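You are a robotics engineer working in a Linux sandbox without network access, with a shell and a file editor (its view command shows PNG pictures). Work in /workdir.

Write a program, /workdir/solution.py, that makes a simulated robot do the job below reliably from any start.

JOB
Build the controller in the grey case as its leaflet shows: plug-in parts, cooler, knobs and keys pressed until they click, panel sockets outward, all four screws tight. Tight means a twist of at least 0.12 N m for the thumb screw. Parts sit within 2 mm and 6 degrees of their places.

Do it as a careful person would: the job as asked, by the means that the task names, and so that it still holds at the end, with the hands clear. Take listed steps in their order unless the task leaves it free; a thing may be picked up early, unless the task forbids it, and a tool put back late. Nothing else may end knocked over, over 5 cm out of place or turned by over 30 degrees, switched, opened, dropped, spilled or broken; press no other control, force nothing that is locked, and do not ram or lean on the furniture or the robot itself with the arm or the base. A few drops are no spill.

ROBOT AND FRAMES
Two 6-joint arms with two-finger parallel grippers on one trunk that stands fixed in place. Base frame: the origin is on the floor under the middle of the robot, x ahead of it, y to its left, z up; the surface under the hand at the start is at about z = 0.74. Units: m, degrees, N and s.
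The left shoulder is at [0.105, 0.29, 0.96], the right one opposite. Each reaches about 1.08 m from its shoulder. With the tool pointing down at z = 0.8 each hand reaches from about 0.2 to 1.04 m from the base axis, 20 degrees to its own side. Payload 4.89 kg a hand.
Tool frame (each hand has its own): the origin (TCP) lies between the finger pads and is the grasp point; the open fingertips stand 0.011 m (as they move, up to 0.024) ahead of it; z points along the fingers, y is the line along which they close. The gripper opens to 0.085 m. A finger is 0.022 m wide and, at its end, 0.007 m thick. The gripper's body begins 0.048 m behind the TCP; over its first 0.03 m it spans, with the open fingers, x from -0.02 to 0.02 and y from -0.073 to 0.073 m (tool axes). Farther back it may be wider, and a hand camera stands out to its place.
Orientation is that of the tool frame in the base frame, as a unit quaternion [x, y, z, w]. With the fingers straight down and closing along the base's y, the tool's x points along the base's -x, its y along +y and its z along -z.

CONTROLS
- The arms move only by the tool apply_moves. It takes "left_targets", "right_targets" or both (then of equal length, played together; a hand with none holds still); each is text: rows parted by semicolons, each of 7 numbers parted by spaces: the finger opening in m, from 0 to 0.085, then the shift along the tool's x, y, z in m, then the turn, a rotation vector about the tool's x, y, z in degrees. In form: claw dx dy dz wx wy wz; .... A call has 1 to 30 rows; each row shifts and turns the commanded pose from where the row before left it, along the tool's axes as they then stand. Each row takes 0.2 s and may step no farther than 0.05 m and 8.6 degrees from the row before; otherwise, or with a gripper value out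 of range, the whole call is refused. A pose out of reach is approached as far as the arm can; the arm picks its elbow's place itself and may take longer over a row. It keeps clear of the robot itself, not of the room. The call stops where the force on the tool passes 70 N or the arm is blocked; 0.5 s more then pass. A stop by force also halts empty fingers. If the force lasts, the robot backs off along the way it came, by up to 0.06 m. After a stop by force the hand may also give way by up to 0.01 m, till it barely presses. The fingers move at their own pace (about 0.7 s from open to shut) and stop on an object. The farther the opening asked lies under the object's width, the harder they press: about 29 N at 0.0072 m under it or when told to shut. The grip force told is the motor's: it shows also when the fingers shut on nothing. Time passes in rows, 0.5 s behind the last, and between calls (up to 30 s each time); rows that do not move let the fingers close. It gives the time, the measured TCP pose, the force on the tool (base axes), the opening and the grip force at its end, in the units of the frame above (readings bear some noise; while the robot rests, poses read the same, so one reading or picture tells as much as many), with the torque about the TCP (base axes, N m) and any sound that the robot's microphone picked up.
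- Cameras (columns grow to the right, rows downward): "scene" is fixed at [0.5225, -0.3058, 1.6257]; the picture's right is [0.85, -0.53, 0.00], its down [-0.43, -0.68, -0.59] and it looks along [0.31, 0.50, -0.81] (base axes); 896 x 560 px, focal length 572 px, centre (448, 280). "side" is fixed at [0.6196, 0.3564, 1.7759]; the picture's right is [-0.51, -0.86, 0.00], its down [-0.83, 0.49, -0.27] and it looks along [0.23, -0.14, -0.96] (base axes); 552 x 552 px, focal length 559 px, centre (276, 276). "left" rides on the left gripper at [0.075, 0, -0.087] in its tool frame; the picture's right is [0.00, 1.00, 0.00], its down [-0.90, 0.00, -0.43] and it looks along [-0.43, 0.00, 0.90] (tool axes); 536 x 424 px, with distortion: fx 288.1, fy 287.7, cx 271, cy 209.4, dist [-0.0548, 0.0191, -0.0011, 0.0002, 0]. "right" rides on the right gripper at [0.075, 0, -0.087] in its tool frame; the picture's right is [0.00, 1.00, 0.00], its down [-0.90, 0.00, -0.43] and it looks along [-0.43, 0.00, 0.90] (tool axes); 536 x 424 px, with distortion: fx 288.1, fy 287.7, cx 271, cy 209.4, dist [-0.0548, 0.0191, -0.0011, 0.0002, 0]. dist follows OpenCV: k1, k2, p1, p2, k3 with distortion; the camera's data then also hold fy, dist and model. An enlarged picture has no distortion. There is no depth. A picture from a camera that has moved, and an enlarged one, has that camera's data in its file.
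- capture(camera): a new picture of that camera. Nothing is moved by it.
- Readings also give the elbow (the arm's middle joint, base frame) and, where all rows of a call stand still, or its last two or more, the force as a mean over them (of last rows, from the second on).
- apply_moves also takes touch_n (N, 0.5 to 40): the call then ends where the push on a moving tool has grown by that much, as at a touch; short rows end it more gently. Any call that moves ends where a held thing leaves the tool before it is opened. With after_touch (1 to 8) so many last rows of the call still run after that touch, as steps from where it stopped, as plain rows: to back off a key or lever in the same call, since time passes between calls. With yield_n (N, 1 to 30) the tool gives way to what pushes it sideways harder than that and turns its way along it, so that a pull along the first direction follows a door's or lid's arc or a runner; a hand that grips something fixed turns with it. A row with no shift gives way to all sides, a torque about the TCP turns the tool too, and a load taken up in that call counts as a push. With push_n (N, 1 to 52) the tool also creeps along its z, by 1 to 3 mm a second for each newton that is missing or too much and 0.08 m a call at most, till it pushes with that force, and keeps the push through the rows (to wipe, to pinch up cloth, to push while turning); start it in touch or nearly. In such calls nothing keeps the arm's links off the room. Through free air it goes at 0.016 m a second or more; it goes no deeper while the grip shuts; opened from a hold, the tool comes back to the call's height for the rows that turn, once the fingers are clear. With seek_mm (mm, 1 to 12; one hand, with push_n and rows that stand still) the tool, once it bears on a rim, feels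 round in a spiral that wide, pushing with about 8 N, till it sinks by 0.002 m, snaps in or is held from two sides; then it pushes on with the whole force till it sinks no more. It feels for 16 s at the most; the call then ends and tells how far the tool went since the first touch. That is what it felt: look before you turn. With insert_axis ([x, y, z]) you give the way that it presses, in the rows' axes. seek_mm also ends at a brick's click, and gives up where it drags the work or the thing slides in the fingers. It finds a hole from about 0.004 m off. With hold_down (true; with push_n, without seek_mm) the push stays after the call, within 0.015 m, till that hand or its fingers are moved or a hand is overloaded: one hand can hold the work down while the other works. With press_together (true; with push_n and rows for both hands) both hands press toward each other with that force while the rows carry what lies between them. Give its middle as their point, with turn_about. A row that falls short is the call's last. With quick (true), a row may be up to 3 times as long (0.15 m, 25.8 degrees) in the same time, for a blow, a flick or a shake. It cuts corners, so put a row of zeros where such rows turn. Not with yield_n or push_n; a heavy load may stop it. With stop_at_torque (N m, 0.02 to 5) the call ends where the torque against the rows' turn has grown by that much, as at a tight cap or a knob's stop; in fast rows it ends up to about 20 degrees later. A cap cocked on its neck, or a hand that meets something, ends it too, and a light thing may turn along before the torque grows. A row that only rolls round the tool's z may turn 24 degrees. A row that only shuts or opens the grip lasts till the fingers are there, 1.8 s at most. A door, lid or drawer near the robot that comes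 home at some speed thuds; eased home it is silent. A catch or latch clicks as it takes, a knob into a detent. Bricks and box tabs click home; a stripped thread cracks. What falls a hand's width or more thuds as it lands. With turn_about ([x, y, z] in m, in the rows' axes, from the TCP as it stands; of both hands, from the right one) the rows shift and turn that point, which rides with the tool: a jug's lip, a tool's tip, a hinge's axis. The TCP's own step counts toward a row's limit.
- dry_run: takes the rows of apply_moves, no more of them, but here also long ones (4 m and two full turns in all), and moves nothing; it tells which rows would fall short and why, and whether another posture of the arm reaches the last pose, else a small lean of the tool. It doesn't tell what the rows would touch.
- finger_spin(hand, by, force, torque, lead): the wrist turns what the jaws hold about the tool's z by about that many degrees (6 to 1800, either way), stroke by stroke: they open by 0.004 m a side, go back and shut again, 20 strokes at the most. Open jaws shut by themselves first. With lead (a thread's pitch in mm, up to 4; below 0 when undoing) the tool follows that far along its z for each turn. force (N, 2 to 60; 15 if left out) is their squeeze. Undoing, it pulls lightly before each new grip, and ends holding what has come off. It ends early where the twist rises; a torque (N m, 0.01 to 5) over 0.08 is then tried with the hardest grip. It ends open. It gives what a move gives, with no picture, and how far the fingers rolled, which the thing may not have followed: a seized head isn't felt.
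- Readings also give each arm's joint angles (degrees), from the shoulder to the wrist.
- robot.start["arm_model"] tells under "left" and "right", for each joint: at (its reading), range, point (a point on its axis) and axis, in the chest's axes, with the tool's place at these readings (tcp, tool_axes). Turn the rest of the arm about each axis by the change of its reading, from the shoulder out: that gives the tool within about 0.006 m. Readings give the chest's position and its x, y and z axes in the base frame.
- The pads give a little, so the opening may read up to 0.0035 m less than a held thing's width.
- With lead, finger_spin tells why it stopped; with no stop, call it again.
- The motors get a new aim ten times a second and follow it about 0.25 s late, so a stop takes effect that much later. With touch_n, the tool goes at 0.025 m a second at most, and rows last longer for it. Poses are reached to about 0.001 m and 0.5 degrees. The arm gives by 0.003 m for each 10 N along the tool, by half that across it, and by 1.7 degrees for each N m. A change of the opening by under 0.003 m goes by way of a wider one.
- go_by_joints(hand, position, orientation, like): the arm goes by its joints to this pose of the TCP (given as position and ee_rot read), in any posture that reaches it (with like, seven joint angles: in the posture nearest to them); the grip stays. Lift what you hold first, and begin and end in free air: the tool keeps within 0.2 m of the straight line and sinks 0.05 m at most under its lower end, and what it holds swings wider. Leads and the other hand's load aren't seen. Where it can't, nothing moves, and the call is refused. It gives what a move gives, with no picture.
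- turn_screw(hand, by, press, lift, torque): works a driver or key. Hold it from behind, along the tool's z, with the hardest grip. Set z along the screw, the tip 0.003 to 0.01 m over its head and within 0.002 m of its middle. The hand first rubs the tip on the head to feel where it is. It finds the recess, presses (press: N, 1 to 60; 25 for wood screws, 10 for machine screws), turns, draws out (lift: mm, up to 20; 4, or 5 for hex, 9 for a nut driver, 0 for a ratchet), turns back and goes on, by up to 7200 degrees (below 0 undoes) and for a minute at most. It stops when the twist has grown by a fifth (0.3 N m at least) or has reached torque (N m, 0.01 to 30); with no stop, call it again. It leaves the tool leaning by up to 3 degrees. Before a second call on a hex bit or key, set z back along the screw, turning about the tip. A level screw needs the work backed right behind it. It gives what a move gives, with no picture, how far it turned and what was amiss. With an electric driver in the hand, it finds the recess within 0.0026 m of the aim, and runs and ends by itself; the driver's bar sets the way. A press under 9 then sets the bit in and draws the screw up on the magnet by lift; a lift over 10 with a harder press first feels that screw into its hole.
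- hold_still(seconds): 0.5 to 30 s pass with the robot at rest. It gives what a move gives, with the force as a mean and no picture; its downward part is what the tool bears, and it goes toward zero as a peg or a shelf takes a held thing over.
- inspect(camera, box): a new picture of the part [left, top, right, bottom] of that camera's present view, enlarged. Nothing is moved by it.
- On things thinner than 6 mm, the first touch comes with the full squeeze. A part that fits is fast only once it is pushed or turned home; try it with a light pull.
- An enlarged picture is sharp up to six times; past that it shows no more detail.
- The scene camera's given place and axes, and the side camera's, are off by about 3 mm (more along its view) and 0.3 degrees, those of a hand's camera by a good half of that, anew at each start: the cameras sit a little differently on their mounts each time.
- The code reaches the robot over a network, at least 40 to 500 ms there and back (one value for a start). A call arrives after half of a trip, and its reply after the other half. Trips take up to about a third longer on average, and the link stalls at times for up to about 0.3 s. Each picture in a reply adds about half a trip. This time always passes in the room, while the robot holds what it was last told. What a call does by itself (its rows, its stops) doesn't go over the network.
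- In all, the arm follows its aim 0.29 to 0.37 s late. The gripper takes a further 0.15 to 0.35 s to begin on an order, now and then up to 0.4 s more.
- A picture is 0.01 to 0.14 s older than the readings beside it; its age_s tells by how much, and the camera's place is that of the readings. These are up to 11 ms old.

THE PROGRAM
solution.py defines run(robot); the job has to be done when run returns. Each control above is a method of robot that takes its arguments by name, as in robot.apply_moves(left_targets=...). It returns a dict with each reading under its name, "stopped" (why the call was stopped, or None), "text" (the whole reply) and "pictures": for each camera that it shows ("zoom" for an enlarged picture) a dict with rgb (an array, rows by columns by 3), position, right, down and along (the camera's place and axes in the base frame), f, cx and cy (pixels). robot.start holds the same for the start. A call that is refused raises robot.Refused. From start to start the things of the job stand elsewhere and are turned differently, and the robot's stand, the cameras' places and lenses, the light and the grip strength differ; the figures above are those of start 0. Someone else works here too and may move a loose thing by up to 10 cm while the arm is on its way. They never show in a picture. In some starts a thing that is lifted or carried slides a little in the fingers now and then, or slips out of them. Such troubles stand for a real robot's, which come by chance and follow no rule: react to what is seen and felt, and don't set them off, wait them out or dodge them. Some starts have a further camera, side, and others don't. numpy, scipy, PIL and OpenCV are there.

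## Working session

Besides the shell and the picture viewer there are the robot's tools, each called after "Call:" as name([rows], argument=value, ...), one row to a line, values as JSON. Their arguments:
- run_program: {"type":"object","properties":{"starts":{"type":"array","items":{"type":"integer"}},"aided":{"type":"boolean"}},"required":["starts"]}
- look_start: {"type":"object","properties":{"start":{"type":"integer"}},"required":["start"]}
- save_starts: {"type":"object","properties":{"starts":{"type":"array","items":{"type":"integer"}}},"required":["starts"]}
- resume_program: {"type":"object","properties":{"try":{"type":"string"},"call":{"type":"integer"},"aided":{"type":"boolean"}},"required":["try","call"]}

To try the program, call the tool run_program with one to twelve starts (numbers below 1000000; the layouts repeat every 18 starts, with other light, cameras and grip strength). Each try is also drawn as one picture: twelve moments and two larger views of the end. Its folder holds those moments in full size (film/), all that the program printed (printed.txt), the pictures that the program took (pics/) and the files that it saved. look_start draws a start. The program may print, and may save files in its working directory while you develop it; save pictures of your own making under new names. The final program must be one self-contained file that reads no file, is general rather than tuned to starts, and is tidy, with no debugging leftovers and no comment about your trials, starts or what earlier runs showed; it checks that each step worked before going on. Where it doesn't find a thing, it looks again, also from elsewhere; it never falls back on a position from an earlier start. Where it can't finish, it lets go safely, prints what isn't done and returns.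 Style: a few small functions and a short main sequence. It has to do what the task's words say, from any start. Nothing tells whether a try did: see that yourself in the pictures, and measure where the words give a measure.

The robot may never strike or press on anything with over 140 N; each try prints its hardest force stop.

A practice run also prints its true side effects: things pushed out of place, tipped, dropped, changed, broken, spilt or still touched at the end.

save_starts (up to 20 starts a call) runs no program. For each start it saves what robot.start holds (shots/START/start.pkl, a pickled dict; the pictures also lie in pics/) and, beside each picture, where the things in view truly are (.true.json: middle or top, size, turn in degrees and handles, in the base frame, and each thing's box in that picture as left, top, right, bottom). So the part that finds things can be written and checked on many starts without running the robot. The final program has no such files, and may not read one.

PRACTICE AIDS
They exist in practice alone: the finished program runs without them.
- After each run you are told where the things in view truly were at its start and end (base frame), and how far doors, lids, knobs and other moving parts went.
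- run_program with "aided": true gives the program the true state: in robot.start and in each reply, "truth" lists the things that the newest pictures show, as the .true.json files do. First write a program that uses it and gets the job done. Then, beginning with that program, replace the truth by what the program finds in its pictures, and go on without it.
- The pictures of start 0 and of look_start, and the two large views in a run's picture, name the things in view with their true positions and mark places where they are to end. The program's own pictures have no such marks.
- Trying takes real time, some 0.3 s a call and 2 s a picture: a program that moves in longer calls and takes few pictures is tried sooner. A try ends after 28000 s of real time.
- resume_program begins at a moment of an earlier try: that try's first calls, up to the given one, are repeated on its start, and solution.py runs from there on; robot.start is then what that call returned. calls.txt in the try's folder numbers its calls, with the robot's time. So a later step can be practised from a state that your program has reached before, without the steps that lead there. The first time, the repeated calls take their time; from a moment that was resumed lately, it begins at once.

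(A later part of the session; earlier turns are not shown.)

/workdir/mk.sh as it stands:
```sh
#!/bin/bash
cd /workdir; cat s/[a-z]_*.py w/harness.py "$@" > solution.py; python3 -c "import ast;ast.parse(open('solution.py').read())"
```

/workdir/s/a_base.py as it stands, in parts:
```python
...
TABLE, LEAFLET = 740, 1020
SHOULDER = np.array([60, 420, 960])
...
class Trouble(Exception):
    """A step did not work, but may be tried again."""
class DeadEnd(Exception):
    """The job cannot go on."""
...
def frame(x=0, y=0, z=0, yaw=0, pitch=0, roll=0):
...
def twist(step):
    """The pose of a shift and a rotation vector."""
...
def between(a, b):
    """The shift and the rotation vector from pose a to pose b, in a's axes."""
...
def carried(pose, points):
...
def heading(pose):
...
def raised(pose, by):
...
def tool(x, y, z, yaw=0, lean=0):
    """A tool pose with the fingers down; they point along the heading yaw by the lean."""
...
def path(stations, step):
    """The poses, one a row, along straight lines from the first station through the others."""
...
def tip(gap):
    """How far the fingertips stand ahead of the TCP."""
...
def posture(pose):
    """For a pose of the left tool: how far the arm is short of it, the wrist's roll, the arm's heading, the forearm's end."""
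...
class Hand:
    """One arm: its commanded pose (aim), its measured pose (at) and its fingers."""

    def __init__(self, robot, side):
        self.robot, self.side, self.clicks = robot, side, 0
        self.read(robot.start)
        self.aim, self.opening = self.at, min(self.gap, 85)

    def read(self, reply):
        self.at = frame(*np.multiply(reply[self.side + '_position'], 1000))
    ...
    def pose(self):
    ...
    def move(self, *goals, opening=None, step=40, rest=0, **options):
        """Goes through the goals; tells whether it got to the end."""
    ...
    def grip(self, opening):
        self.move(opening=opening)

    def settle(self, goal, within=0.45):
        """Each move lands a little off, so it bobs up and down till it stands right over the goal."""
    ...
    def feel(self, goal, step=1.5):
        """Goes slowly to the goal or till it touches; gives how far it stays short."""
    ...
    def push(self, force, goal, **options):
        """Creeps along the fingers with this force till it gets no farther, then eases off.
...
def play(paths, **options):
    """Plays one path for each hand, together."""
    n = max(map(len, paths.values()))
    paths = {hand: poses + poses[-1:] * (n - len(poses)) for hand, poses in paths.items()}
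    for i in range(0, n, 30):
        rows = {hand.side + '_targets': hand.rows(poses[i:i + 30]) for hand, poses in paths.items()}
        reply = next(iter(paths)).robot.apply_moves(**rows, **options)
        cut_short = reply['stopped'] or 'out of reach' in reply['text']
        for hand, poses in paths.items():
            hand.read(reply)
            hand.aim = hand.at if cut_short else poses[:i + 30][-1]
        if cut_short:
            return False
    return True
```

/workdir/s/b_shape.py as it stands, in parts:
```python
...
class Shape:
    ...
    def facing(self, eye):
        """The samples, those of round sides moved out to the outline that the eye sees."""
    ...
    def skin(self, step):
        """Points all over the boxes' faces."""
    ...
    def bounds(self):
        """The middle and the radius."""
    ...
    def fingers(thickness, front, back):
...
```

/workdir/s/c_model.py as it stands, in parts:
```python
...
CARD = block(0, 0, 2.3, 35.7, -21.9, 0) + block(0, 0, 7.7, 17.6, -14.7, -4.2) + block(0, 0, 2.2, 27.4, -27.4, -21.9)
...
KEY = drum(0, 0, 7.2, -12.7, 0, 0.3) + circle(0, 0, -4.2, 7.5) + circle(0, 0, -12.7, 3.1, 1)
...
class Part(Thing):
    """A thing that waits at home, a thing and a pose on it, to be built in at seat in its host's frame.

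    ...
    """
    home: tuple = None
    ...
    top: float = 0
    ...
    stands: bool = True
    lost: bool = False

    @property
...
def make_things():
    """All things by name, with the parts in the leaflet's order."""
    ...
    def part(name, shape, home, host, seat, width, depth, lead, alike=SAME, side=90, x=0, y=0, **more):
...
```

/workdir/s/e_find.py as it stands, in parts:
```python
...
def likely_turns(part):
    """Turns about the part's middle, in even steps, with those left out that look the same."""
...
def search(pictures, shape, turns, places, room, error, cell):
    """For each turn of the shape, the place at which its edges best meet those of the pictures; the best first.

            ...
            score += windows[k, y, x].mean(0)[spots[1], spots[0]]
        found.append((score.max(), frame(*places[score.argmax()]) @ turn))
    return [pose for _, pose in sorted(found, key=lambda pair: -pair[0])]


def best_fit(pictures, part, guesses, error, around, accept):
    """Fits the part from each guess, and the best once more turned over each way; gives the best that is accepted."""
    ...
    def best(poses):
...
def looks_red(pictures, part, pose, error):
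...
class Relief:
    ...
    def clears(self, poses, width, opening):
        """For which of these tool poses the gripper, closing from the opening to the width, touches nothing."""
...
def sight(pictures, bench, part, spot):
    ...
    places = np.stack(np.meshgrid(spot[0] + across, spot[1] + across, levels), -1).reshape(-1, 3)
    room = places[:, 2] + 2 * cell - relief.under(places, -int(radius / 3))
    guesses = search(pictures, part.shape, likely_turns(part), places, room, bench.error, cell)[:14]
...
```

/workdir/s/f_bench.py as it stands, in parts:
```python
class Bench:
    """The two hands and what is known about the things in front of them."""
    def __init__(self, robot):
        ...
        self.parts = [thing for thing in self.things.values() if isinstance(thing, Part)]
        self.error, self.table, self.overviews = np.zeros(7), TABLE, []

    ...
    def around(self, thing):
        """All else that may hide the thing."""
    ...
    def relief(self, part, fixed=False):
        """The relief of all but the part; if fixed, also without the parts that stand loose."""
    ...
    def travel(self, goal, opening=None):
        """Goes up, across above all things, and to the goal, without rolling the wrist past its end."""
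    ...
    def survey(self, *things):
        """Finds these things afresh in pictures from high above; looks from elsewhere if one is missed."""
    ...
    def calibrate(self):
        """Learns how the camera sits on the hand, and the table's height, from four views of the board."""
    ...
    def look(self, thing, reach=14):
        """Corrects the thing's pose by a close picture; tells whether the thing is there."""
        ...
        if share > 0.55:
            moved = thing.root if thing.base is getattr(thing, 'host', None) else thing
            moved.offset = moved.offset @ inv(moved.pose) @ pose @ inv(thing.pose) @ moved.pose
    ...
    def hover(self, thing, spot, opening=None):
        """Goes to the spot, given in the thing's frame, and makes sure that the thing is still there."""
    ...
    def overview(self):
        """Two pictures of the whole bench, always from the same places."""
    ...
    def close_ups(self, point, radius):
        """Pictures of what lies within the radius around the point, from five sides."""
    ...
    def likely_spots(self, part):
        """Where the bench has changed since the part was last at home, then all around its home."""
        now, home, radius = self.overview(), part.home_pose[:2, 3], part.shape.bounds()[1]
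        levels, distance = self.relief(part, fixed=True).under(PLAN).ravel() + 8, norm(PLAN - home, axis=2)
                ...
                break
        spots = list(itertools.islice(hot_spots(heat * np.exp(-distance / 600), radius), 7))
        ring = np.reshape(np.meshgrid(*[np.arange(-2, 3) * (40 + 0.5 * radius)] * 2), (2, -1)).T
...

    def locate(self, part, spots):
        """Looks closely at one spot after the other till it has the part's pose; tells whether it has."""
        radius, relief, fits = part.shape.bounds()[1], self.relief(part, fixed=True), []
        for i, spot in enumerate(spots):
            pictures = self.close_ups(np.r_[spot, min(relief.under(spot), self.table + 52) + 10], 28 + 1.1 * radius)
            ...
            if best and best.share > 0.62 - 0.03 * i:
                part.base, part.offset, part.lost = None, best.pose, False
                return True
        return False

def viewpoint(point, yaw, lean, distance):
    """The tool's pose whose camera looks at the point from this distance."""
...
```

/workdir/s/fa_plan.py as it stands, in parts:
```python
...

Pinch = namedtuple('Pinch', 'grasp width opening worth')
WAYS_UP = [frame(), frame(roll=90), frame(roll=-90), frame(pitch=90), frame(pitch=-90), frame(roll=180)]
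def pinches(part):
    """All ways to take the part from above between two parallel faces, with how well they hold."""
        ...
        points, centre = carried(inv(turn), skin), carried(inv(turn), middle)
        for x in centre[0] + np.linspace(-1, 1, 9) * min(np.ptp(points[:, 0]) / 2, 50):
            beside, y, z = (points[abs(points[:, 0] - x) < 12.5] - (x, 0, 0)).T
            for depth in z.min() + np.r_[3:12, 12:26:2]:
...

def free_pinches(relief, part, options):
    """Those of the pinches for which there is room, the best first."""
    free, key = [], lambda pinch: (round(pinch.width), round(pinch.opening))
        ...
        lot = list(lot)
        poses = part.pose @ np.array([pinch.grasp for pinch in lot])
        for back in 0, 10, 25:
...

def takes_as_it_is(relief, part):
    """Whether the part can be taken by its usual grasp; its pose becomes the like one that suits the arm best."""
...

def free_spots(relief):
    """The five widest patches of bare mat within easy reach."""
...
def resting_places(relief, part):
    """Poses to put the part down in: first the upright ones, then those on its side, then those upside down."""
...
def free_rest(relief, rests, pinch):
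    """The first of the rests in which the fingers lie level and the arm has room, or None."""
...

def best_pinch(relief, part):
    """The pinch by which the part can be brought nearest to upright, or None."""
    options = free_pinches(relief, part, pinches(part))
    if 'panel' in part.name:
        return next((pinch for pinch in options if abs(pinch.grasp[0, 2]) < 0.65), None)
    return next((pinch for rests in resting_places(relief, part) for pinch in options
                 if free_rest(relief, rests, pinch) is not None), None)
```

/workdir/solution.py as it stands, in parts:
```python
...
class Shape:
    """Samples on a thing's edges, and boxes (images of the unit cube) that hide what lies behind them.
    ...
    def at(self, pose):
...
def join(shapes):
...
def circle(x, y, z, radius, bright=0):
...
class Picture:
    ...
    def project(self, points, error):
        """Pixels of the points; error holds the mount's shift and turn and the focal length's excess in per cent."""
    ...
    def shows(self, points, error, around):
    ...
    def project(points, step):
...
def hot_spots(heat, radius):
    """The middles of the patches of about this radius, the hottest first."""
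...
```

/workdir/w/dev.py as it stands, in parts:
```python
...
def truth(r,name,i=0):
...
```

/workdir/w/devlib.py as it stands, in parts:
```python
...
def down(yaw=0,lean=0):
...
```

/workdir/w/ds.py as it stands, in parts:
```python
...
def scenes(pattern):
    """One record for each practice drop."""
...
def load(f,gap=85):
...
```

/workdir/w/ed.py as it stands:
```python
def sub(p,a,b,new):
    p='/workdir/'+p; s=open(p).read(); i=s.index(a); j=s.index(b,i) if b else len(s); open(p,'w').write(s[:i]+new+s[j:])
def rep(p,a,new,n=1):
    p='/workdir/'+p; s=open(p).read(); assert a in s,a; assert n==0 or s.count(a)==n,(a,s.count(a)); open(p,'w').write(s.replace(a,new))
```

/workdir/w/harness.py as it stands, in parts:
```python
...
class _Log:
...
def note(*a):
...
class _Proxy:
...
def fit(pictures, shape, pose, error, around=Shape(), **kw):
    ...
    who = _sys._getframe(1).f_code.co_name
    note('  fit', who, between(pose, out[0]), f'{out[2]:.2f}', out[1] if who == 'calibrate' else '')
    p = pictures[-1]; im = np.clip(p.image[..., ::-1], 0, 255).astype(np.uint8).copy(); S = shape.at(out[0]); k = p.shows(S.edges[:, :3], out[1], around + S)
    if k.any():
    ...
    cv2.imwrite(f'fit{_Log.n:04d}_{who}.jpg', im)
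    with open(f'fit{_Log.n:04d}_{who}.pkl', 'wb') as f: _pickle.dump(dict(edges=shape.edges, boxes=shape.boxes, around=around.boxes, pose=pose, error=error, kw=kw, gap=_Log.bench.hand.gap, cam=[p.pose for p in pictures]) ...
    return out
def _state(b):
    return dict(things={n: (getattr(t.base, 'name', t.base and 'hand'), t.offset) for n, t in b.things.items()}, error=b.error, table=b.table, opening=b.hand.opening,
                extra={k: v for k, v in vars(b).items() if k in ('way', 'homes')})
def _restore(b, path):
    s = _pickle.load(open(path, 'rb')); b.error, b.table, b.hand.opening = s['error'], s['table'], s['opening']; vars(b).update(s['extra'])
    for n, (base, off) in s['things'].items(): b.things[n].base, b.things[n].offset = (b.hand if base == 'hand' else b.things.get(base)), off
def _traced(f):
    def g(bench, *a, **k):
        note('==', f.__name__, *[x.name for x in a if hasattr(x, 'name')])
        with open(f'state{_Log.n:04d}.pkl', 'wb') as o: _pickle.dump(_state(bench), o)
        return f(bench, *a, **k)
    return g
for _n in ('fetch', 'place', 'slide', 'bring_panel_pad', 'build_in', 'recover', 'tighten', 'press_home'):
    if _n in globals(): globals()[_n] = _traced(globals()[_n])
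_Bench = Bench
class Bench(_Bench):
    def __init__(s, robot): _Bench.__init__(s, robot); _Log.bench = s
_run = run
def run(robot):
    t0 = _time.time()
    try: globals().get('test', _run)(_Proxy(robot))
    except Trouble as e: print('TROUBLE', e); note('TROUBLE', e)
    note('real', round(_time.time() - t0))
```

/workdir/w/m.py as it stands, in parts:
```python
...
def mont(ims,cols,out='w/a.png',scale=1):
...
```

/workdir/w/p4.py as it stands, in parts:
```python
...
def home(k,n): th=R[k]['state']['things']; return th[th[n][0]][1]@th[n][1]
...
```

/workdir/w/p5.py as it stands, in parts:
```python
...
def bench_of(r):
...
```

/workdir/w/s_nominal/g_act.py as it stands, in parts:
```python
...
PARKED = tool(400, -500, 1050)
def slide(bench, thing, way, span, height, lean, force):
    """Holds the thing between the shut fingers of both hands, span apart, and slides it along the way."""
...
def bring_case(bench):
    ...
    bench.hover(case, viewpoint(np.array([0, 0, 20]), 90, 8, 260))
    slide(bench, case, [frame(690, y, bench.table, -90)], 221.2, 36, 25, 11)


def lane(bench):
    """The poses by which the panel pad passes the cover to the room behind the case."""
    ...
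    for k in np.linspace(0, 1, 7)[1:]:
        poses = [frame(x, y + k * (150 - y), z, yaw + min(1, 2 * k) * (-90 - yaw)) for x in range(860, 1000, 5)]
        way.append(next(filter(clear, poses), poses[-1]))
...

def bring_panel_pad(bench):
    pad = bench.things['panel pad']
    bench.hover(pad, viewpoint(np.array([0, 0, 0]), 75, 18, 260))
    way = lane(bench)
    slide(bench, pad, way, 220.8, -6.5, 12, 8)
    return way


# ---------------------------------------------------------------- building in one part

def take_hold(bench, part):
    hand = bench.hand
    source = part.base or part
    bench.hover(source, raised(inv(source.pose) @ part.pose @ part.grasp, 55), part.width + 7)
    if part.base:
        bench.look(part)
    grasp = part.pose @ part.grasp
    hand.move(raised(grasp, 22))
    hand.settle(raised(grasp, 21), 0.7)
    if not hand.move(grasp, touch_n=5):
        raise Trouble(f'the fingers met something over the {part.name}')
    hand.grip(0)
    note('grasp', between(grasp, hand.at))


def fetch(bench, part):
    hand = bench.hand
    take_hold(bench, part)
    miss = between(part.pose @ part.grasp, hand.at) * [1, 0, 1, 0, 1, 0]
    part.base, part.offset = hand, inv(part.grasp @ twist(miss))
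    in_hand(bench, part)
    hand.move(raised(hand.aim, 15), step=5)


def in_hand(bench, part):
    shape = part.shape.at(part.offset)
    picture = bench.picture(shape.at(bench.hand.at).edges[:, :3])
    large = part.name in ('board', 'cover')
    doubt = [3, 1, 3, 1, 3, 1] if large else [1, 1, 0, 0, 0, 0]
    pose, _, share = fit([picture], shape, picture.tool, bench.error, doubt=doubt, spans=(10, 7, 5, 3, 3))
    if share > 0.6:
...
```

```bash
cd /workdir; python3 - <<'E'
import sys; sys.path.insert(0,'w')
from ed import *
sub('s/fa_plan.py',"            beside, y, z = (points[abs","                    lever =",'''            beside, y, z = (points[abs(points[:, 0] - x) < 16] - (x, 0, 0)).T
            under = abs(beside) < 12.5
            for depth in z[under].min() + np.r_[3:12, 12:26:2]:
                spanned, pads = y[under & (z < depth + 1)], (abs(beside) < 10.5) & (z < depth - 0.3)
                low, high = spanned.min(), spanned.max()
                sides = pads & (y < low + 0.4), pads & (y > high - 0.4)
                contact, touched = min(map(np.count_nonzero, sides)), sides[0] | sides[1]
                on_slope = 1 < np.ptp(y[z < depth + 6]) - (high - low) < 12
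                if contact >= 10 and high - low < 60 and not on_slope:
''')
sub('s/e_find.py',"    return [pose for _, pose in sorted(found","def best_fit",'''    best = []
    for _, place, turn in sorted(found, key=lambda entry: -entry[0]):
        if len(best) < 18 and sum(norm(place - other) < 5 * cell for other, _ in best) < 8:
            best.append((place, turn))
    return [frame(*place) @ turn for place, turn in best]


''')
rep('s/e_find.py',"found.append((score.max(), frame(*places[score.argmax()]) @ turn))","found.append((score.max(), places[score.argmax()], turn))")
rep('s/e_find.py',"the place at which its edges best meet those of the pictures; the best first.","the place at which its edges best meet those of the pictures; gives the best.")
sub('s/e_find.py',"    room = places[:, 2]",None,'''    twins = [carried(other.pose, other.shape.bounds()[0]) for other in bench.parts
             if other is not part and 0.7 < other.shape.bounds()[1] / radius < 1.4]

    def vacant(points):
        return np.all([norm(points - twin, axis=-1) > 6 for twin in twins], axis=0)

    def accept(found):
        return found.share > 0.4 and vacant(carried(found.pose, middle)) and (
            part.shape not in (CARD, KEY) or looks_red(pictures, part, found.pose, bench.error) == ('red' in part.name))

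    room = (places[:, 2] + 2 * cell - relief.under(places, -int(radius / 2))) * vacant(places)
    guesses = search(pictures, part.shape, likely_turns(part), places, room, bench.error, cell)
    guesses += [pose for pose in (part.pose, part.home_pose, part.host.pose @ part.seat) if norm(pose[:2, 3] - spot) < span + 15]
    return best_fit(pictures, part, guesses, bench.error, bench.around(part), accept)
''')
E
export OMP_NUM_THREADS=1 OPENBLAS_NUM_THREADS=1; timeout 578 bash -c '(python3 w/p5.py panel > w/l1.txt 2>&1 &  python3 w/p5.py "screw 1,screw 2,board,cover,40 batt,44 batt,37 green,42 red key,51 cooler,40 screw" > w/l2.txt 2>&1; wait)'; cat w/l1.txt w/l2.txt
```

```text
36 black panel 0.86 444 d1 tilt 97/96 NOPLAN 26+3s
36 blue panel 0.90 444 d0 tilt 109/72 NOPLAN 24+3s
37 black panel 0.87 1205 d1 tilt 90/90 w11/20 lean0 q42 29+4s
37 blue panel 0.85 1101 d1 tilt 15/15 direct 29+0s
38 black panel 0.78 1023 d2 tilt 91/90 NOPLAN 23+3s
38 blue panel 0.70 687 d1 tilt 33/34 w2/12 lean51 q-5 24+3s
39 black panel 0.88 1041 d1 tilt 13/14 w2/12 lean13 q56 29+12s
39 blue panel 0.72 363 d1 tilt 126/128 NOPLAN 34+3s
40 black panel 0.89 471 d1 tilt 110/111 NOPLAN 28+3s
41 black panel 0.89 471 d1 tilt 109/109 NOPLAN 23+3s
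41 blue panel 0.61 220 d44 tilt 72/88 NOPLAN 26+2s
44 black panel 0.87 1180 d1 tilt 90/90 w11/20 lean0 q42 23+4s
51 black panel 0.86 1033 d1 tilt 18/18 w2/12 lean18 q55 22+8s
37 screw 1 0.64 345 d1 tilt 89/90 w21/30 lean2 q65 rank1 8+13s
37 screw 2 0.75 274 d1 tilt 177/180 w4/13 lean3 q41 rank2 9+11s
37 green key 0.43 252 d3 tilt 78/90 w14/23 lean57 q29 rank1 9+8s
38 screw 2 0.61 322 d1 tilt 126/122 w15/24 lean14 q51 rank2 11+10s
40 board 0.91 2346 d4 tilt 6/6 direct 21+0s
40 battery 0.79 467 d1 tilt 90/90 w29/38 lean30 q58 rank0 10+11s
40 screw 1 NONE 7+0s
40 screw 2 0.66 292 d1 tilt 90/90 NOPLAN 9+5s
40 screw 3 0.50 307 d6 tilt 161/90 w4/13 lean19 q41 rank2 8+10s
40 screw 4 0.72 254 d1 tilt 90/90 NOPLAN 8+6s
41 screw 2 0.75 299 d1 tilt 177/180 w4/13 lean3 q41 rank2 9+14s
42 screw 1 0.75 295 d1 tilt 178/180 w4/13 lean2 q41 rank2 9+11s
42 screw 2 0.75 364 d1 tilt 90/90 w21/30 lean6 q65 rank1 8+14s
42 red key 0.87 342 d1 tilt 87/86 w14/18 lean59 q23 rank0 10+14s
44 board 0.91 2294 d3 tilt 0/0 direct 20+0s
44 battery 0.82 467 d1 tilt 90/90 w29/38 lean10 q64 rank1 10+7s
44 cover 0.99 1542 d1 tilt 5/5 direct 14+0s
44 screw 1 0.65 20 d34 tilt 93/90 NOPLAN 8+6s
44 screw 2 1.00 17 d13 tilt 126/90 NOPLAN 7+8s
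47 screw 2 0.67 362 d1 tilt 90/90 w15/24 lean60 q35 rank0 9+10s
51 board 0.93 2224 d4 tilt 22/22 direct 18+0s
51 cooler NONE 13+0s
51 screw 1 0.59 343 d1 tilt 84/90 w15/24 lean31 q38 rank0 7+15s
51 screw 2 0.43 315 d4 tilt 152/90 NOPLAN 8+12s
```

```bash
cd /workdir; sed -i 's/min(np.ptp(points\[:, 0\]) \/ 2, 50)/min(np.ptp(points[:, 0]) \/ 2, 80)/; s/np.linspace(-1, 1, 9) \* min/np.linspace(-1, 1, 11) * min/' s/fa_plan.py; sed -i 's/return found.share > 0.4 and vacant/return found.share > 0.4 and found.count > 100 and vacant/' s/e_find.py; cat > w/p6.py <<'E'
from p5 import *
R={r['id']:r for r in scenes('w/keep/021/*')}
for k in '36 black panel,36 blue panel,38 black panel,39 blue panel,40 black panel,41 black panel'.split(','):
    r=R[k]; b=bench_of(r); part=b.things[r['name']]; part.base,part.offset=None,pickle.load(open(f'w/loc/{k}.pkl','rb')); rel=b.relief(part); O=list(pinches(part))
    F=free_pinches(rel,part,O); re_=rel.reaches; rel.reaches=lambda p:True; G=free_pinches(rel,part,O)
    print(k,xyz(part.pose),len(O),len(G),len(F),[round(posture(part.pose@g.grasp).short) for g in G[:3]],min([posture(part.pose@g.grasp).short for g in G],default=None),[(round(p.width),p.grasp[0,2].round(2),p.grasp[0,3].round()) for p in F[:2]])
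ims=[]
for k in '37 green key,51 cooler,51 screw 2,41 blue panel'.split(','):
    r=R[k]; print(k,r['truth']['centre'],{n:(v[0],xyz(v[1]).round()) for n,v in r['state']['things'].items() if n in('board','cover','case')})
    for v in 0,1,2,3,4:
        im=cv2.imread(r['close'][v][:-4]+'png'); ims.append(cv2.resize(im,None,fx=.5,fy=.5,interpolation=cv2.INTER_AREA))
mont(ims,5,'w/a.png')
E
python3 w/p6.py
```

```text
36 black panel [ 987.17  152.43  747.17 -111.55] 15788 22 0 [56, 56, 56] 55.56843925611986 []
36 blue panel [871.38 161.88 753.72  94.36] 16336 0 0 [] None []
38 black panel [829.4  166.93 754.13 -89.2 ] 14312 106 106 [-138, -138, -140] -140.36871868052606 [(42, np.float64(0.42), np.float64(-96.0)), (42, np.float64(0.42), np.float64(-96.0))]
39 blue panel [765.46 155.72 741.3  -89.85] 14112 0 0 [] None []
40 black panel [969.93 148.4  741.16 -91.75] 15788 0 0 [] None []
41 black panel [967.13 151.11 741.94 -89.36] 16336 0 0 [] None []
37 green key [0.722, 0.313, 0.747] {'case': (None, array([693., 203., 739., -90.])), 'board': ('case', array([ 0.,  0., 12.,  0.])), 'cover': ('case', array([ 0.,  0., 52.,  0.]))}
51 cooler [0.713, 0.241, 0.757] {'case': (None, array([690., 175., 740., -90.])), 'board': ('case', array([ 0.,  0., 12.,  0.])), 'cover': (None, array([699., -50., 758., -97.]))}
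51 screw 2 [0.78, 0.109, 0.748] {'case': (None, array([690., 176., 740., -91.])), 'board': ('case', array([ 0.,  0., 12.,  0.])), 'cover': ('case', array([ 0.,  0., 52.,  0.]))}
41 blue panel [0.736, 0.149, 0.769] {'case': (None, array([694., 172., 740., -90.])), 'board': ('case', array([ 0.,  0., 12.,  0.])), 'cover': (None, array([ 689., -102.,  758.,  -96.]))}
```

View /workdir/w/a.png

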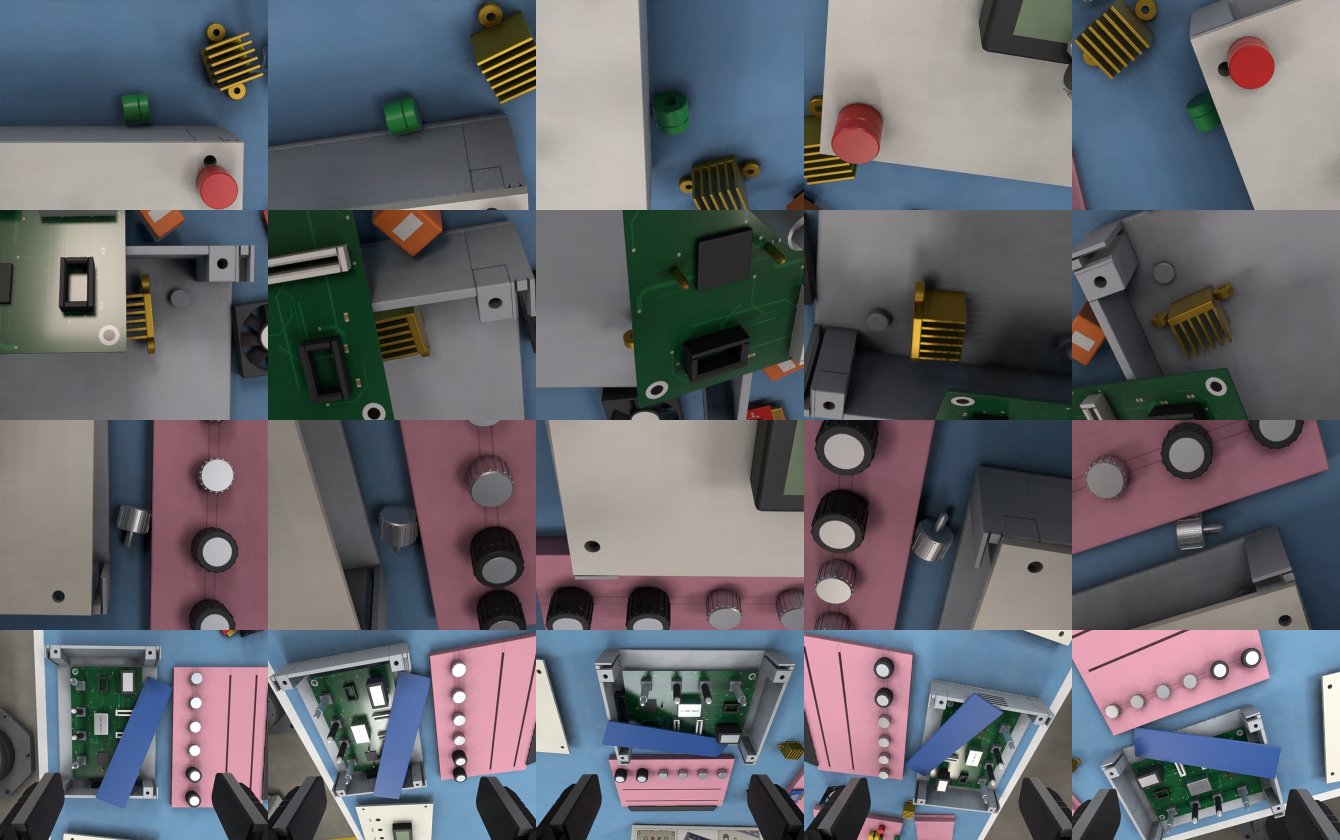

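```bash
cd /workdir; grep -h "finger" w/keep/019/35/log.txt | sed -n 2,3p | cut -c1-700; python3 - <<'E'
import sys; sys.path.insert(0,'w')
from ed import *
rep('s/a_base.py',"self.robot, self.side, self.clicks = robot, side, 0","self.robot, self.side, self.clicks, self.held = robot, side, 0, 0")
rep('s/a_base.py','its measured pose (at) and its fingers."""','its measured pose (at), its fingers and the width they hold."""')
rep('s/a_base.py','''        self.move(opening=opening)
''','''        self.held = 0
        self.move(opening=opening)

    def take(self, width):
        """Shuts the fingers on a thing of this width."""
        opening = self.opening
        self.grip(0)
        if self.gap < 1 or abs(self.gap - width) > 3.5:
            self.grip(opening)
            raise Trouble('the fingers did not get the part as they should')
        self.held = self.gap
''')
rep('s/a_base.py','''        if cut_short:
            return False''','''            if hand.held and (hand.gap < 0.6 * hand.held or 'left the tool' in reply['text']):
                hand.held = 0
                raise Trouble('the part has slipped out of the fingers')
        if cut_short:
            return False''')
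rep('s/c_model.py',"    lost: bool = False\n","    astray: bool = False\n    pinch: tuple = None\n")
rep('s/f_bench.py',"part.base, part.offset, part.lost = None, best.pose, False\n                return True\n        return False","part.base, part.offset = None, best.pose\n                return\n        raise DeadEnd(f'the {part.name} is nowhere to be seen')")
rep('s/f_bench.py','''    def locate(self, part, spots):
        """Looks closely at one spot after the other till it has the part's pose; tells whether it has."""''','''    def locate(self, part):
        """Looks closely at one spot after the other till it has the part's pose."""''')
rep('s/f_bench.py',"enumerate(spots):","enumerate(self.likely_spots(part)):")
rep('s/f_bench.py','''        """Where the bench has changed since the part was last at home, then all around its home."""
''','''        """Where the part was let go, where the bench has changed since it was at home, then all around its home."""
        yield carried(part.pose, part.shape.bounds()[0])[:2]
''')
sub('s/f_bench.py',"        spots = list(itertools.islice","    def locate",'''        yield from itertools.islice(hot_spots(heat * np.exp(-distance / 600), radius), 7)
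        ring = np.reshape(np.meshgrid(*[np.arange(-2, 3) * (40 + 0.5 * radius)] * 2), (2, -1)).T
        yield from (home + step for step in sorted(ring, key=norm) if norm(step) < 115)

''')
rep('s/f_bench.py','''            moved = thing.root if thing.base is getattr(thing, 'host', None) else thing''','''            moved = thing.root if thing.base is getattr(thing, 'host', None) else thing''')
rep('s/fa_plan.py',"namedtuple('Pinch', 'grasp width opening worth')","namedtuple('Pinch', 'grasp width opening worth rest', defaults=[0, None])")
sub('s/fa_plan.py',"def takes_as_it_is","def free_spots",'''def usual_pinch(part):
    return Pinch(part.grasp, part.width, part.width + 7, rest=part.home_pose)


''')
sub('s/fa_plan.py',"def best_pinch",None,'''def best_pinch(relief, part):
    """The usual pinch if there is room for it, else the one that brings the part nearest to upright, else None."""
    usual = usual_pinch(part)
    upright = [usual._replace(grasp=turn @ part.grasp, worth=-abs(posture(part.pose @ turn @ part.grasp).roll))
               for turn in part.alike if (part.pose @ turn)[2, 2] > 0.75]
    for pinch in free_pinches(relief, part.pose, upright):
        part.offset = part.offset @ pinch.grasp @ inv(part.grasp)
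        return usual
    options = [] if part.size else free_pinches(relief, part.pose, pinches(part))
    if 'panel' in part.name:
        return next((pinch for pinch in options if abs(pinch.grasp[0, 2]) < 0.65), None)
    for rests, pinch in itertools.product(resting_places(relief, part), options):
        rest = free_rest(relief, rests, pinch)
        if rest is not None:
            return pinch._replace(rest=rest)
    return None


def best_drag(relief, part):
    """A pose of the shut fingers on the part and a shift that draws it into the open, or None."""
    skin, (middle, radius) = carried(part.pose, part.shape.skin(3)), part.shape.bounds()
    sample = [] if part.size else sorted(pinches(part), key=lambda pinch: -pinch.worth)[:2000:7]
    shifts = []
    for way in (frame(yaw=heading(part.pose) + yaw)[:3, 0] for yaw in range(0, 360, 30)):
        for distance in range(5, 125, 5):
            moved = skin + distance * way
            if (relief.under(moved, -1) > moved[:, 2] + 2).mean() > (relief.under(skin, -1) > skin[:, 2] + 2).mean() + 0.002:
                break
            x, y, _ = moved.mean(0)
            if distance % 20 == 0 and 620 < x < 940 and -120 < y < 560:
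                pinchable = bool(free_pinches(relief, frame(*(distance - 8) * way) @ part.pose, sample))
                bare = np.mean(relief.under(moved, 14) < relief.table + 1)
                shifts.append((100 * pinchable + 60 * bare - 0.1 * distance - 0.1 * abs(x - 760), distance * way))
    for _, shift in sorted(shifts, key=lambda pair: -pair[0]):
        for along, lean, yaw in itertools.product((0, 0.4, -0.4, 0.7, -0.7), (0, 30), range(-150, 151, 30)):
            point = carried(part.pose, middle + (along * radius, 0, 0))
            top = skin[norm(skin[:, :2] - point[:2], axis=1) < 8, 2].max(initial=0)
            poses = np.array([tool(*point[:2] + k * shift[:2], top, yaw, lean) @ frame(z=-tip(0) - lean / 6)
                              for k in np.linspace(0, 1, 9)])
            if relief.clears(poses, 0, 0).all() and all(map(relief.reaches, poses[::8])):
                return poses[0], shift
    return None
''')
rep('s/fa_plan.py','''def free_pinches(relief, part, options):
    """Those of the pinches for which there is room, the best first."""''','''def free_pinches(relief, where, options):
    """Those of the pinches for which there is room with the part in this pose, the best first."""''')
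rep('s/fa_plan.py',"poses = part.pose @ np.array(","poses = where @ np.array(")
# ---- act
rep('s/g_act.py',"    slide(bench, case, [frame(690, y, bench.table, -90)], 221.2, 36, 25, 11)\n","    goal = frame(680, y, bench.table, -90)\n    if norm(between(case.pose, goal)) > 12:\n        slide(bench, case, [goal], 221.2, 36, 25, 11)\n")
rep('s/g_act.py',"y + k * (150 - y)","y + k * (160 - y)")
rep('s/g_act.py',"range(860, 1000, 5)","range(875, 1000, 5)")
sub('s/g_act.py',"def bring_panel_pad",None,'''def bring_panel_pad(bench):
    pad = bench.things['panel pad']
    bench.hover(pad, viewpoint(np.zeros(3), 75, 18, 260))
    way = lane(bench)
    bench.trail = bench.trail or way
    slide(bench, pad, way, 220.8, -6.5, 12, 8)


def return_panel_pad(bench):
    pad = bench.things['panel pad']
    bench.hover(pad, viewpoint(np.zeros(3), 75, 18, 260))
    slide(bench, pad, bench.trail[::-1], 220.8, -6.5, 12, 8)


def bring_parts_pad(bench):
    """Draws the pad nearer by the power brick, which sits in its middle, if its far row is hard to reach."""
    hand, pad, brick = bench.hand, bench.things['parts pad'], bench.things['power brick']
    far = max(norm(t.pose[:2, 3] - SHOULDER[:2]) for t in bench.parts if t.base is pad)
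    if far > 890:
        approach(bench, brick)
        close_on(hand, brick)
        shift = frame(-min(far - 885, 40))
        hand.move(shift @ hand.aim, step=5, rest=1)
        pad.offset = shift @ pad.offset
        hand.grip(brick.width + 9)
        hand.move(raised(hand.aim, 40))


# ---------------------------------------------------------------- taking and putting down

AS_TAKEN, AS_SLID, LOOSELY = (1, 1, 0, 0, 0, 0), (0.3, 0.3, 3, 0, 0.7, 0), (3, 1, 3, 1, 3, 1)
AROUND = [(0, 0), (1, 0), (-1, 0), (0, 1), (0, -1), (1, 1), (-1, -1), (1, -1), (-1, 1), (2, 0), (-2, 0), (0, 2), (0, -2)]


def approach(bench, part):
    """Goes over the part where it waits, and makes sure that it is there."""
    above = raised(part.pose @ part.grasp, 55)
    if part.base:
        bench.hover(part.base, inv(part.base.pose) @ above, part.width + 7)
    else:
        bench.travel(above, part.width + 7)
    if not bench.look(part):
        raise Trouble(f'the {part.name} is not where it was')
    part.pinch = usual_pinch(part)


def close_on(hand, part):
    grasp = part.pose @ part.pinch.grasp
    hand.move(grasp @ frame(z=-25))
    hand.settle(grasp @ frame(z=-24), 0.7)
    if hand.feel(grasp, 3 if part.astray else 25) > 2:
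        raise Trouble(f'the fingers met something by the {part.name}')
    hand.take(part.pinch.width)


def fetch(bench, part):
    """Takes the part by the pinch chosen for it and lifts it."""
    hand = bench.hand
    if part.astray:
        bench.travel(raised(part.pose @ part.pinch.grasp @ frame(z=-25), 30), part.pinch.opening)
    close_on(hand, part)
    miss = between(part.pose @ part.pinch.grasp, hand.at) * [1, 0, 1, 0, 1, 0]
    note('grasp', between(part.pose @ part.pinch.grasp, hand.at), hand.gap)
    part.base, part.offset = hand, inv(part.pinch.grasp @ twist(miss))
    if bench.helper.held:
        withdraw(bench.helper)
    in_hand(bench, part, AS_TAKEN)
    hand.move(raised(hand.aim, 15), step=5)


def in_hand(bench, part, doubt):
    """Corrects by a picture how the part lies in the fingers."""
    shape = part.shape.at(part.offset)
    picture = bench.picture(shape.at(bench.hand.at).edges[:, :3])
    found = fit([picture], shape, picture.tool, bench.error, doubt=LOOSELY if part.size else doubt, spans=(10, 7, 5, 3, 3))
    if found.share > 0.5:
        part.offset = inv(picture.tool) @ found.pose @ part.offset


def let_go(hand, part):
    part.base, part.offset, part.astray = None, part.pose, True
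    hand.grip(min(part.pinch.width + 8, 85))


def put_down(bench, part):
    """Lowers the part to its resting place, feeling for the pocket if it has one."""
    hand, rest = bench.hand, part.pinch.rest
    bench.travel(raised(rest @ inv(part.offset), 50))
    in_hand(bench, part, (1.5, 0.3, 1.5, 0.5, 3, 0.5))
    lowest = carried(rest, part.shape.skin(20))[:, 2].min()
    goal, lead = rest @ inv(part.offset), max(bench.relief(part).under(rest[:3, 3]) - lowest, 0) + 3
    hand.move(raised(goal, lead + 2), step=15)
    for step in AROUND:
        shift = frame(*carried(frame(yaw=heading(rest)), (*step, 0)) * 0.9)
        hand.settle(shift @ raised(goal, lead), 0.35)
        short = hand.feel(shift @ raised(goal, -1))
        note('down', step, round(short, 1), (hand.at - goal)[:3, 3])
        if short < 4:
            break
    let_go(hand, part)
    hand.move(raised(hand.aim, 45), step=15)


def drag(bench, part):
    """Draws a part that the fingers cannot get around into the open, with the fingertips on top of it."""
    hand, way = bench.hand, best_drag(bench.relief(part), part)
    if way is None:
        raise DeadEnd(f'the {part.name} lies where the fingers cannot get it')
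    touch, shift = way
    note('drag', touch[:3, 3], shift)
    bench.travel(raised(touch, 25), 0)
    hand.feel(raised(touch, -6), 3)
    hand.move(frame(*shift) @ hand.aim, step=5, push_n=5)
    hand.aim = hand.at
    part.offset = frame(*shift) @ part.offset


# ---------------------------------------------------------------- turning a panel upright between the hands

MEETING = tool(680, 0, 960, 45, 90)


def roll_to(helper, roll, back=0):
    now = between(MEETING, helper.aim)[5]
    helper.move(*[MEETING @ frame(z=-back, yaw=yaw) for yaw in np.linspace(now, roll, 4)], rest=1)


def withdraw(helper):
    helper.grip(30)
    helper.move(helper.aim @ frame(z=-90))
    roll_to(helper, 0, 150)
    helper.move(PARKED)


def hand_over(bench, part):
    """The right hand takes the panel by one end and rolls it upright."""
    hand, helper, grasp = bench.hand, bench.helper, inv(part.offset)
    end = -np.sign(grasp[0, 3] + carried(grasp, (40, 0, -90))[0])
    hold = tool(77 * end, 0, -21, 90 + 90 * end, 90) @ frame(z=-tip(0))
    roll = min(range(-165, 166, 5), key=lambda roll: (MEETING @ frame(yaw=roll) @ inv(hold) @ grasp)[2, 2])
    bench.travel(MEETING @ frame(yaw=roll) @ inv(hold) @ grasp)
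    helper.move(MEETING @ frame(z=-150), opening=30)
    roll_to(helper, roll, 40)
    if helper.feel(part.pose @ hold, 10) > 3:
        raise Trouble(f'the right hand met something by the {part.name}')
    helper.take(part.width)
    part.base, part.offset = helper, inv(hold)
    hand.grip(part.pinch.width + 16)
    hand.move(hand.aim @ frame(z=-130))
    roll_to(helper, 0)


def sight_in_helper(bench, part):
    """Tells by its sockets which way up the panel is, and rolls it over if it is upside down."""
    for _ in range(3):
        pictures = bench.close_ups(carried(part.pose, part.shape.bounds()[0]), 120)
        found = best_fit(pictures, part, [part.pose], bench.error, Shape(), lambda found: found.share > 0.5)
        if found:
            part.offset = inv(bench.helper.at) @ found.pose
            if found.pose[2, 2] > 0:
                part.pinch = usual_pinch(part)
                return
            roll_to(bench.helper, 168 if abs(between(MEETING, bench.helper.aim)[5]) < 90 else 0)
    raise Trouble(f'the {part.name} is not to be seen in the right hand')


# ---------------------------------------------------------------- building in

def insert(bench, part):
    """Brings the held part into its guides and pushes it down them."""
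    hand, host, clicks = bench.hand, part.host, bench.hand.clicks
    above = raised(part.seat @ inv(part.offset), 62)
    if part.name == 'cover':
        bench.travel(host.pose @ above)
    else:
        bench.hover(host, above)
    in_hand(bench, part, AS_SLID)
    goal = host.pose @ part.seat @ inv(part.offset)
    aside = frame(*host.pose[:3, 0] * (-3 if part.name == 'fan' else 0))
    hand.move(aside @ raised(goal, 62), aside @ raised(goal, part.lead + 4), step=15)
    hand.settle(raised(goal, part.lead + 3))
    note('over', between(goal, hand.at))
    slack = 7 if 'screw' in part.name or 'panel' in part.name else 5
    short = hand.push(10, goal)
    note('light', between(goal, hand.at), hand.clicks - clicks)
    if short > slack:
        short = hand.push(12, goal, seek_mm=3)
        note('seek', between(goal, hand.at), hand.clicks - clicks)
    if hand.clicks == clicks and not -5 < short < slack + 1:
        raise Trouble(f'the {part.name} does not go into its place')
    for force in 15, 20:
        if part.latches and hand.clicks == clicks:
            hand.push(force, goal)
            note('hard', force, between(goal, hand.at), hand.clicks - clicks)


def tighten(bench, part):
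    hand = bench.hand
    hand.held = 0
    for _ in range(7):
        hand.read(bench.robot.finger_spin(hand='left', by=1800, torque=0.18, lead=0.7))
        hand.aim = hand.at
        if hand.stopped:
            return
    raise DeadEnd(f'the {part.name} does not get tight')


def press(bench, part):
    """Presses on the part with the shut fingers; tells whether it then stands at the height of its seat."""
    hand = bench.hand
    top = part.host.pose @ part.seat @ tool(*part.grasp[:2, 3], part.top + tip(0), heading(part.grasp) + 180)
    hand.move(raised(top, 12), rest=1)
    hand.grip(0)
    short = hand.push(35 if part.latches else 8, top)
    note('top', between(top, hand.at))
    return abs(short) < 1.8


def place(bench, part):
    hand, clicks = bench.hand, bench.hand.clicks
    insert(bench, part)
    if 'screw' in part.name:
        tighten(bench, part)
    let_go(hand, part)
    seated = (part.latches and hand.clicks > clicks) or press(bench, part)
    hand.move(raised(hand.aim, 50), rest=1)
    if not seated:
        raise (DeadEnd if 'screw' in part.name else Trouble)(f'the {part.name} does not sit right')
    part.base, part.offset = part.host, part.seat


def pick_up(bench, part):
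    """Gets the part into the left hand, wherever it is; a part that lies wedged is only drawn out."""
    if part.base is bench.helper:
        sight_in_helper(bench, part)
    elif part.astray:
        bench.locate(part)
        part.pinch = best_pinch(bench.relief(part), part)
        note('plan', part.pose[:3, 3], round(part.pose[2, 2], 2), part.pinch and (round(part.pinch.width), round(part.pinch.worth), (part.pose @ part.pinch.grasp)[2, 2].round(2), None if part.pinch.rest is None else part.pinch.rest[:3, 2:].T))
        if part.pinch is None:
            return drag(bench, part)
    else:
        approach(bench, part)
    fetch(bench, part)


def back_off(bench):
    """Frees both hands after a step that did not work."""
    hand, helper = bench.hand, bench.helper
    for arm in hand, helper:
        arm.aim = arm.at
    if helper.at[2, 2] > -0.5 and not helper.held:
        withdraw(helper)
    elif not helper.held:
        helper.move(raised(helper.aim, max(0, bench.table + 160 - helper.aim[2, 3])), PARKED)
    hand.move(raised(hand.aim, max(20, bench.table + 135 - hand.aim[2, 3])), step=20)


def build_in(bench, part):
    hand, failures = bench.hand, 0
    bench.overviews.append(bench.overview())
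    for _ in range(14):
        try:
            if part.base in (hand, bench.helper) and not part.base.held:
                part.base, part.offset, part.astray = None, part.pose, True
            if part.base is not hand:
                if part.name == 'cover':
                    bench.hover(part.host, viewpoint(np.array([0, 0, 40]), 90, 0, 230))
                pick_up(bench, part)
            if part.base is not hand:
                continue
            if part.pinch.grasp is part.grasp and failures < 2:
                failures += 1
                return place(bench, part)
            failures = 0
            (hand_over if part.pinch.rest is None else put_down)(bench, part)
        except Trouble as trouble:
            note('TROUBLE', trouble)
            part.astray = True
            insist(back_off, bench)
    raise DeadEnd(f'the {part.name} could not be built in')


def insist(step, bench):
    """Does the step, and again if it did not work."""
    for last in False, False, True:
        try:
            return step(bench)
        except Trouble as trouble:
            note('TROUBLE', step.__name__, trouble)
            if last:
                raise DeadEnd(trouble) from trouble
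            if step is not back_off:
                back_off(bench)
''')
rep('s/f_bench.py',"self.error, self.table, self.overviews = np.zeros(7), TABLE, []","self.error, self.table, self.overviews, self.trail = np.zeros(7), TABLE, [], []")
open('s/h_run.py','w').write('''

def get_to_know(bench):
    bench.helper.move(PARKED)
    bench.survey(*[thing for thing in bench.things.values() if thing.size])
    bench.calibrate()


def clear_away(bench):
    """Puts down what a hand still holds, and the panel pad back."""
    for part in bench.parts:
        if part.base is bench.helper and bench.helper.held:
            pick_up(bench, part)
        if part.base is bench.hand and bench.hand.held:
            if part.pinch.rest is None:
                part.pinch = part.pinch._replace(rest=frame(*next(free_spots(bench.relief(part))), bench.table + 8, 0, 0, 90))
            put_down(bench, part)
    if bench.trail:
        return_panel_pad(bench)


def run(robot):
    bench = Bench(robot)
    before = {'board': [get_to_know, bring_case], 'power brick': [bring_parts_pad], 'black panel': [bring_case, bring_panel_pad]}
    try:
        for part in bench.parts:
            for step in before.get(part.name, []):
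                insist(step, bench)
            build_in(bench, part)
    except DeadEnd as reason:
        print(f'Stopped: {reason}. Not built in:', ', '.join(p.name for p in bench.parts if p.base is not p.host))
    try:
        insist(clear_away, bench)
    except DeadEnd as reason:
        print(f'Not cleared away: {reason}.')
''')
# ---- harness
rep('w/harness.py',"    p = pictures[-1]; im","    if who == '<listcomp>' or who == 'best': return out\n    p = pictures[-1]; im")
rep('w/harness.py',"    note('  fit', who,","    if who not in ('<listcomp>', 'best'): note('  fit', who,")
rep('w/harness.py',"S = shape.at(out[0]); k =","S = shape.at(out[0]); S = Shape(S.facing(p.pose[:3, 3]), S.boxes); k =")
sub('w/harness.py',"    with open(f'fit{_Log.n:04d}_{who}.pkl'","def _traced",'''    return out
_best_fit = best_fit
def best_fit(pictures, part, guesses, error, around, accept):
    t0 = _time.time(); out = _best_fit(pictures, part, guesses, error, around, accept); ims = []
    for p in pictures:
        im = np.clip(p.image[..., ::-1], 0, 255).astype(np.uint8).copy()
        if out:
            S = part.shape.at(out.pose); E = S.facing(p.pose[:3, 3]); E = E[p.shows(E[:, :3], error, around + S)]
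            for u in p.project(E[:, :3], error): cv2.circle(im, (int(u[0] * 8), int(u[1] * 8)), 10, (0, 255, 0), -1, cv2.LINE_AA, 3)
        ims.append(im)
    cv2.imwrite(f'loc{_Log.n:04d}.jpg', np.hstack(ims))
    c = out and carried(out.pose, part.shape.bounds()[0]); T = _Log.truth and (_Log.truth['things'] if isinstance(_Log.truth, dict) else _Log.truth)
    tr = out and T and min(T, key=lambda t: norm(np.array(t['centre']) * 1e3 - c))
    note('SIGHT', part.name, out and (round(float(out.share), 2), out.count, c, round(np.degrees(np.arccos(out.pose[2, 2])))), tr and (tr['name'], round(norm(np.array(tr['centre']) * 1e3 - c), 1), tr.get('tilt')))
    return out
def _state(b):
    return dict(things={n: (getattr(t.base, 'name', t.base and t.base.side), t.offset, getattr(t, 'astray', 0), getattr(t, 'pinch', None) and (tuple(t.pinch), t.pinch.grasp is t.grasp)) for n, t in b.things.items()}, error=b.error, table=b.table,
                hands=[(h.opening, h.held) for h in (b.hand, b.helper)], trail=b.trail)
def _restore(b, path):
    s = _pickle.load(open(path, 'rb')); b.error, b.table, b.trail = s['error'], s['table'], s['trail']
    for h, v in zip((b.hand, b.helper), s['hands']): h.opening, h.held = v
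    for n, (base, off, astray, pinch) in s['things'].items():
        t = b.things[n]; t.base, t.offset, t.astray = dict(b.things, left=b.hand, right=b.helper).get(base), off, astray
        if pinch: t.pinch = Pinch(*pinch[0])._replace(**({'grasp': t.grasp} if pinch[1] else {}))
''')
rep('w/harness.py',"('fetch', 'place', 'slide', 'bring_panel_pad', 'build_in', 'recover', 'tighten', 'press_home')","('pick_up', 'place', 'slide', 'bring_panel_pad', 'build_in', 'put_down', 'hand_over', 'drag')")
rep('w/harness.py',"    except Trouble as e: print('TROUBLE', e); note('TROUBLE', e)\n","    except Exception:\n        import traceback; note('CRASH', traceback.format_exc()); print(traceback.format_exc()[-600:])\n")
open('w/t12.py','w').write('''# practice: lets parts go in mid-carry so that the recovery is exercised
PLANS={0:['battery','red card','cooler','blue panel','screw 2','red key'],1:['power brick','blue card','fan','black panel','screw 3','left knob'],2:['board','relay','blue panel','cover','screw 1','right knob','green key']}
_insert=insert
def insert(bench,part):
    hand=bench.hand
    if part.name in _Log.todo:
        _Log.todo.remove(part.name)
        a=raised(hand.aim,bench.table+135-hand.aim[2,3]); b=part.host.pose@part.seat@inv(part.offset); b=raised(b,bench.table+135-b[2,3])
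        P=path([hand.aim,a,b],40); k=int(_Log.rng.integers(1,min(6,max(3,len(P)-3))))
        play({hand:P[:k]}); hand.held=0; hand.opening=min(85,part.width+14); play({hand:P[k:k+5]+P[k:k+5][-1:]})
        note('DROP',part.name,k); raise Trouble('practice drop')
    return _insert(bench,part)
_build_in=build_in
def build_in(bench,part):
    try: _build_in(bench,part)
    except DeadEnd as e:
        note('DEADEND',e); print('DEADEND',e)
        if part.base in (bench.hand,bench.helper) or part.name in('board','cover'): raise
        part.base,part.offset=part.host,raised(part.seat,-100); back_off(bench)
def test(robot):
    seed=int(abs(robot.start['left_position'][0]*1e6+robot.start['right_position'][1]*1e7+np.sum(robot.start['pictures']['left']['rgb'][::50,::50],dtype=float))); _Log.rng=np.random.default_rng(seed)
    _Log.todo=list(PLANS[seed%3]); note('PLAN',_Log.todo); _run(robot)
''')
E
./mk.sh w/t12.py; python3 -c "
import importlib.util as u; s=u.spec_from_file_location('s','solution.py'); m=u.module_from_spec(s); import sys; sys.modules['s']=m; s.loader.exec_module(m); print(len(m.make_things()))"; python3 -m pyflakes solution.py 2>&1 | head
```

```text
[333 643s]    . finger 1 {'hand': 'left', 'by': 1800, 'torque': 0.18, 'lead': 0.7} [753.3 269.9 821.6] f [ 0.7 -0.4 -0.5] g 23.3/0 fingers rolled: 900.0 strokes: 6
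[334 678s]    . finger 1 {'hand': 'left', 'by': 1800, 'torque': 0.18, 'lead': 0.7} [752.5 269.7 821.2] f [0.  0.3 0.4] g 24.4/0 fingers rolled: 227.0 strokes: 4 stopped: the twist at the wrist rose to the torque asked for
24
python3.13: No module named pyflakes
```

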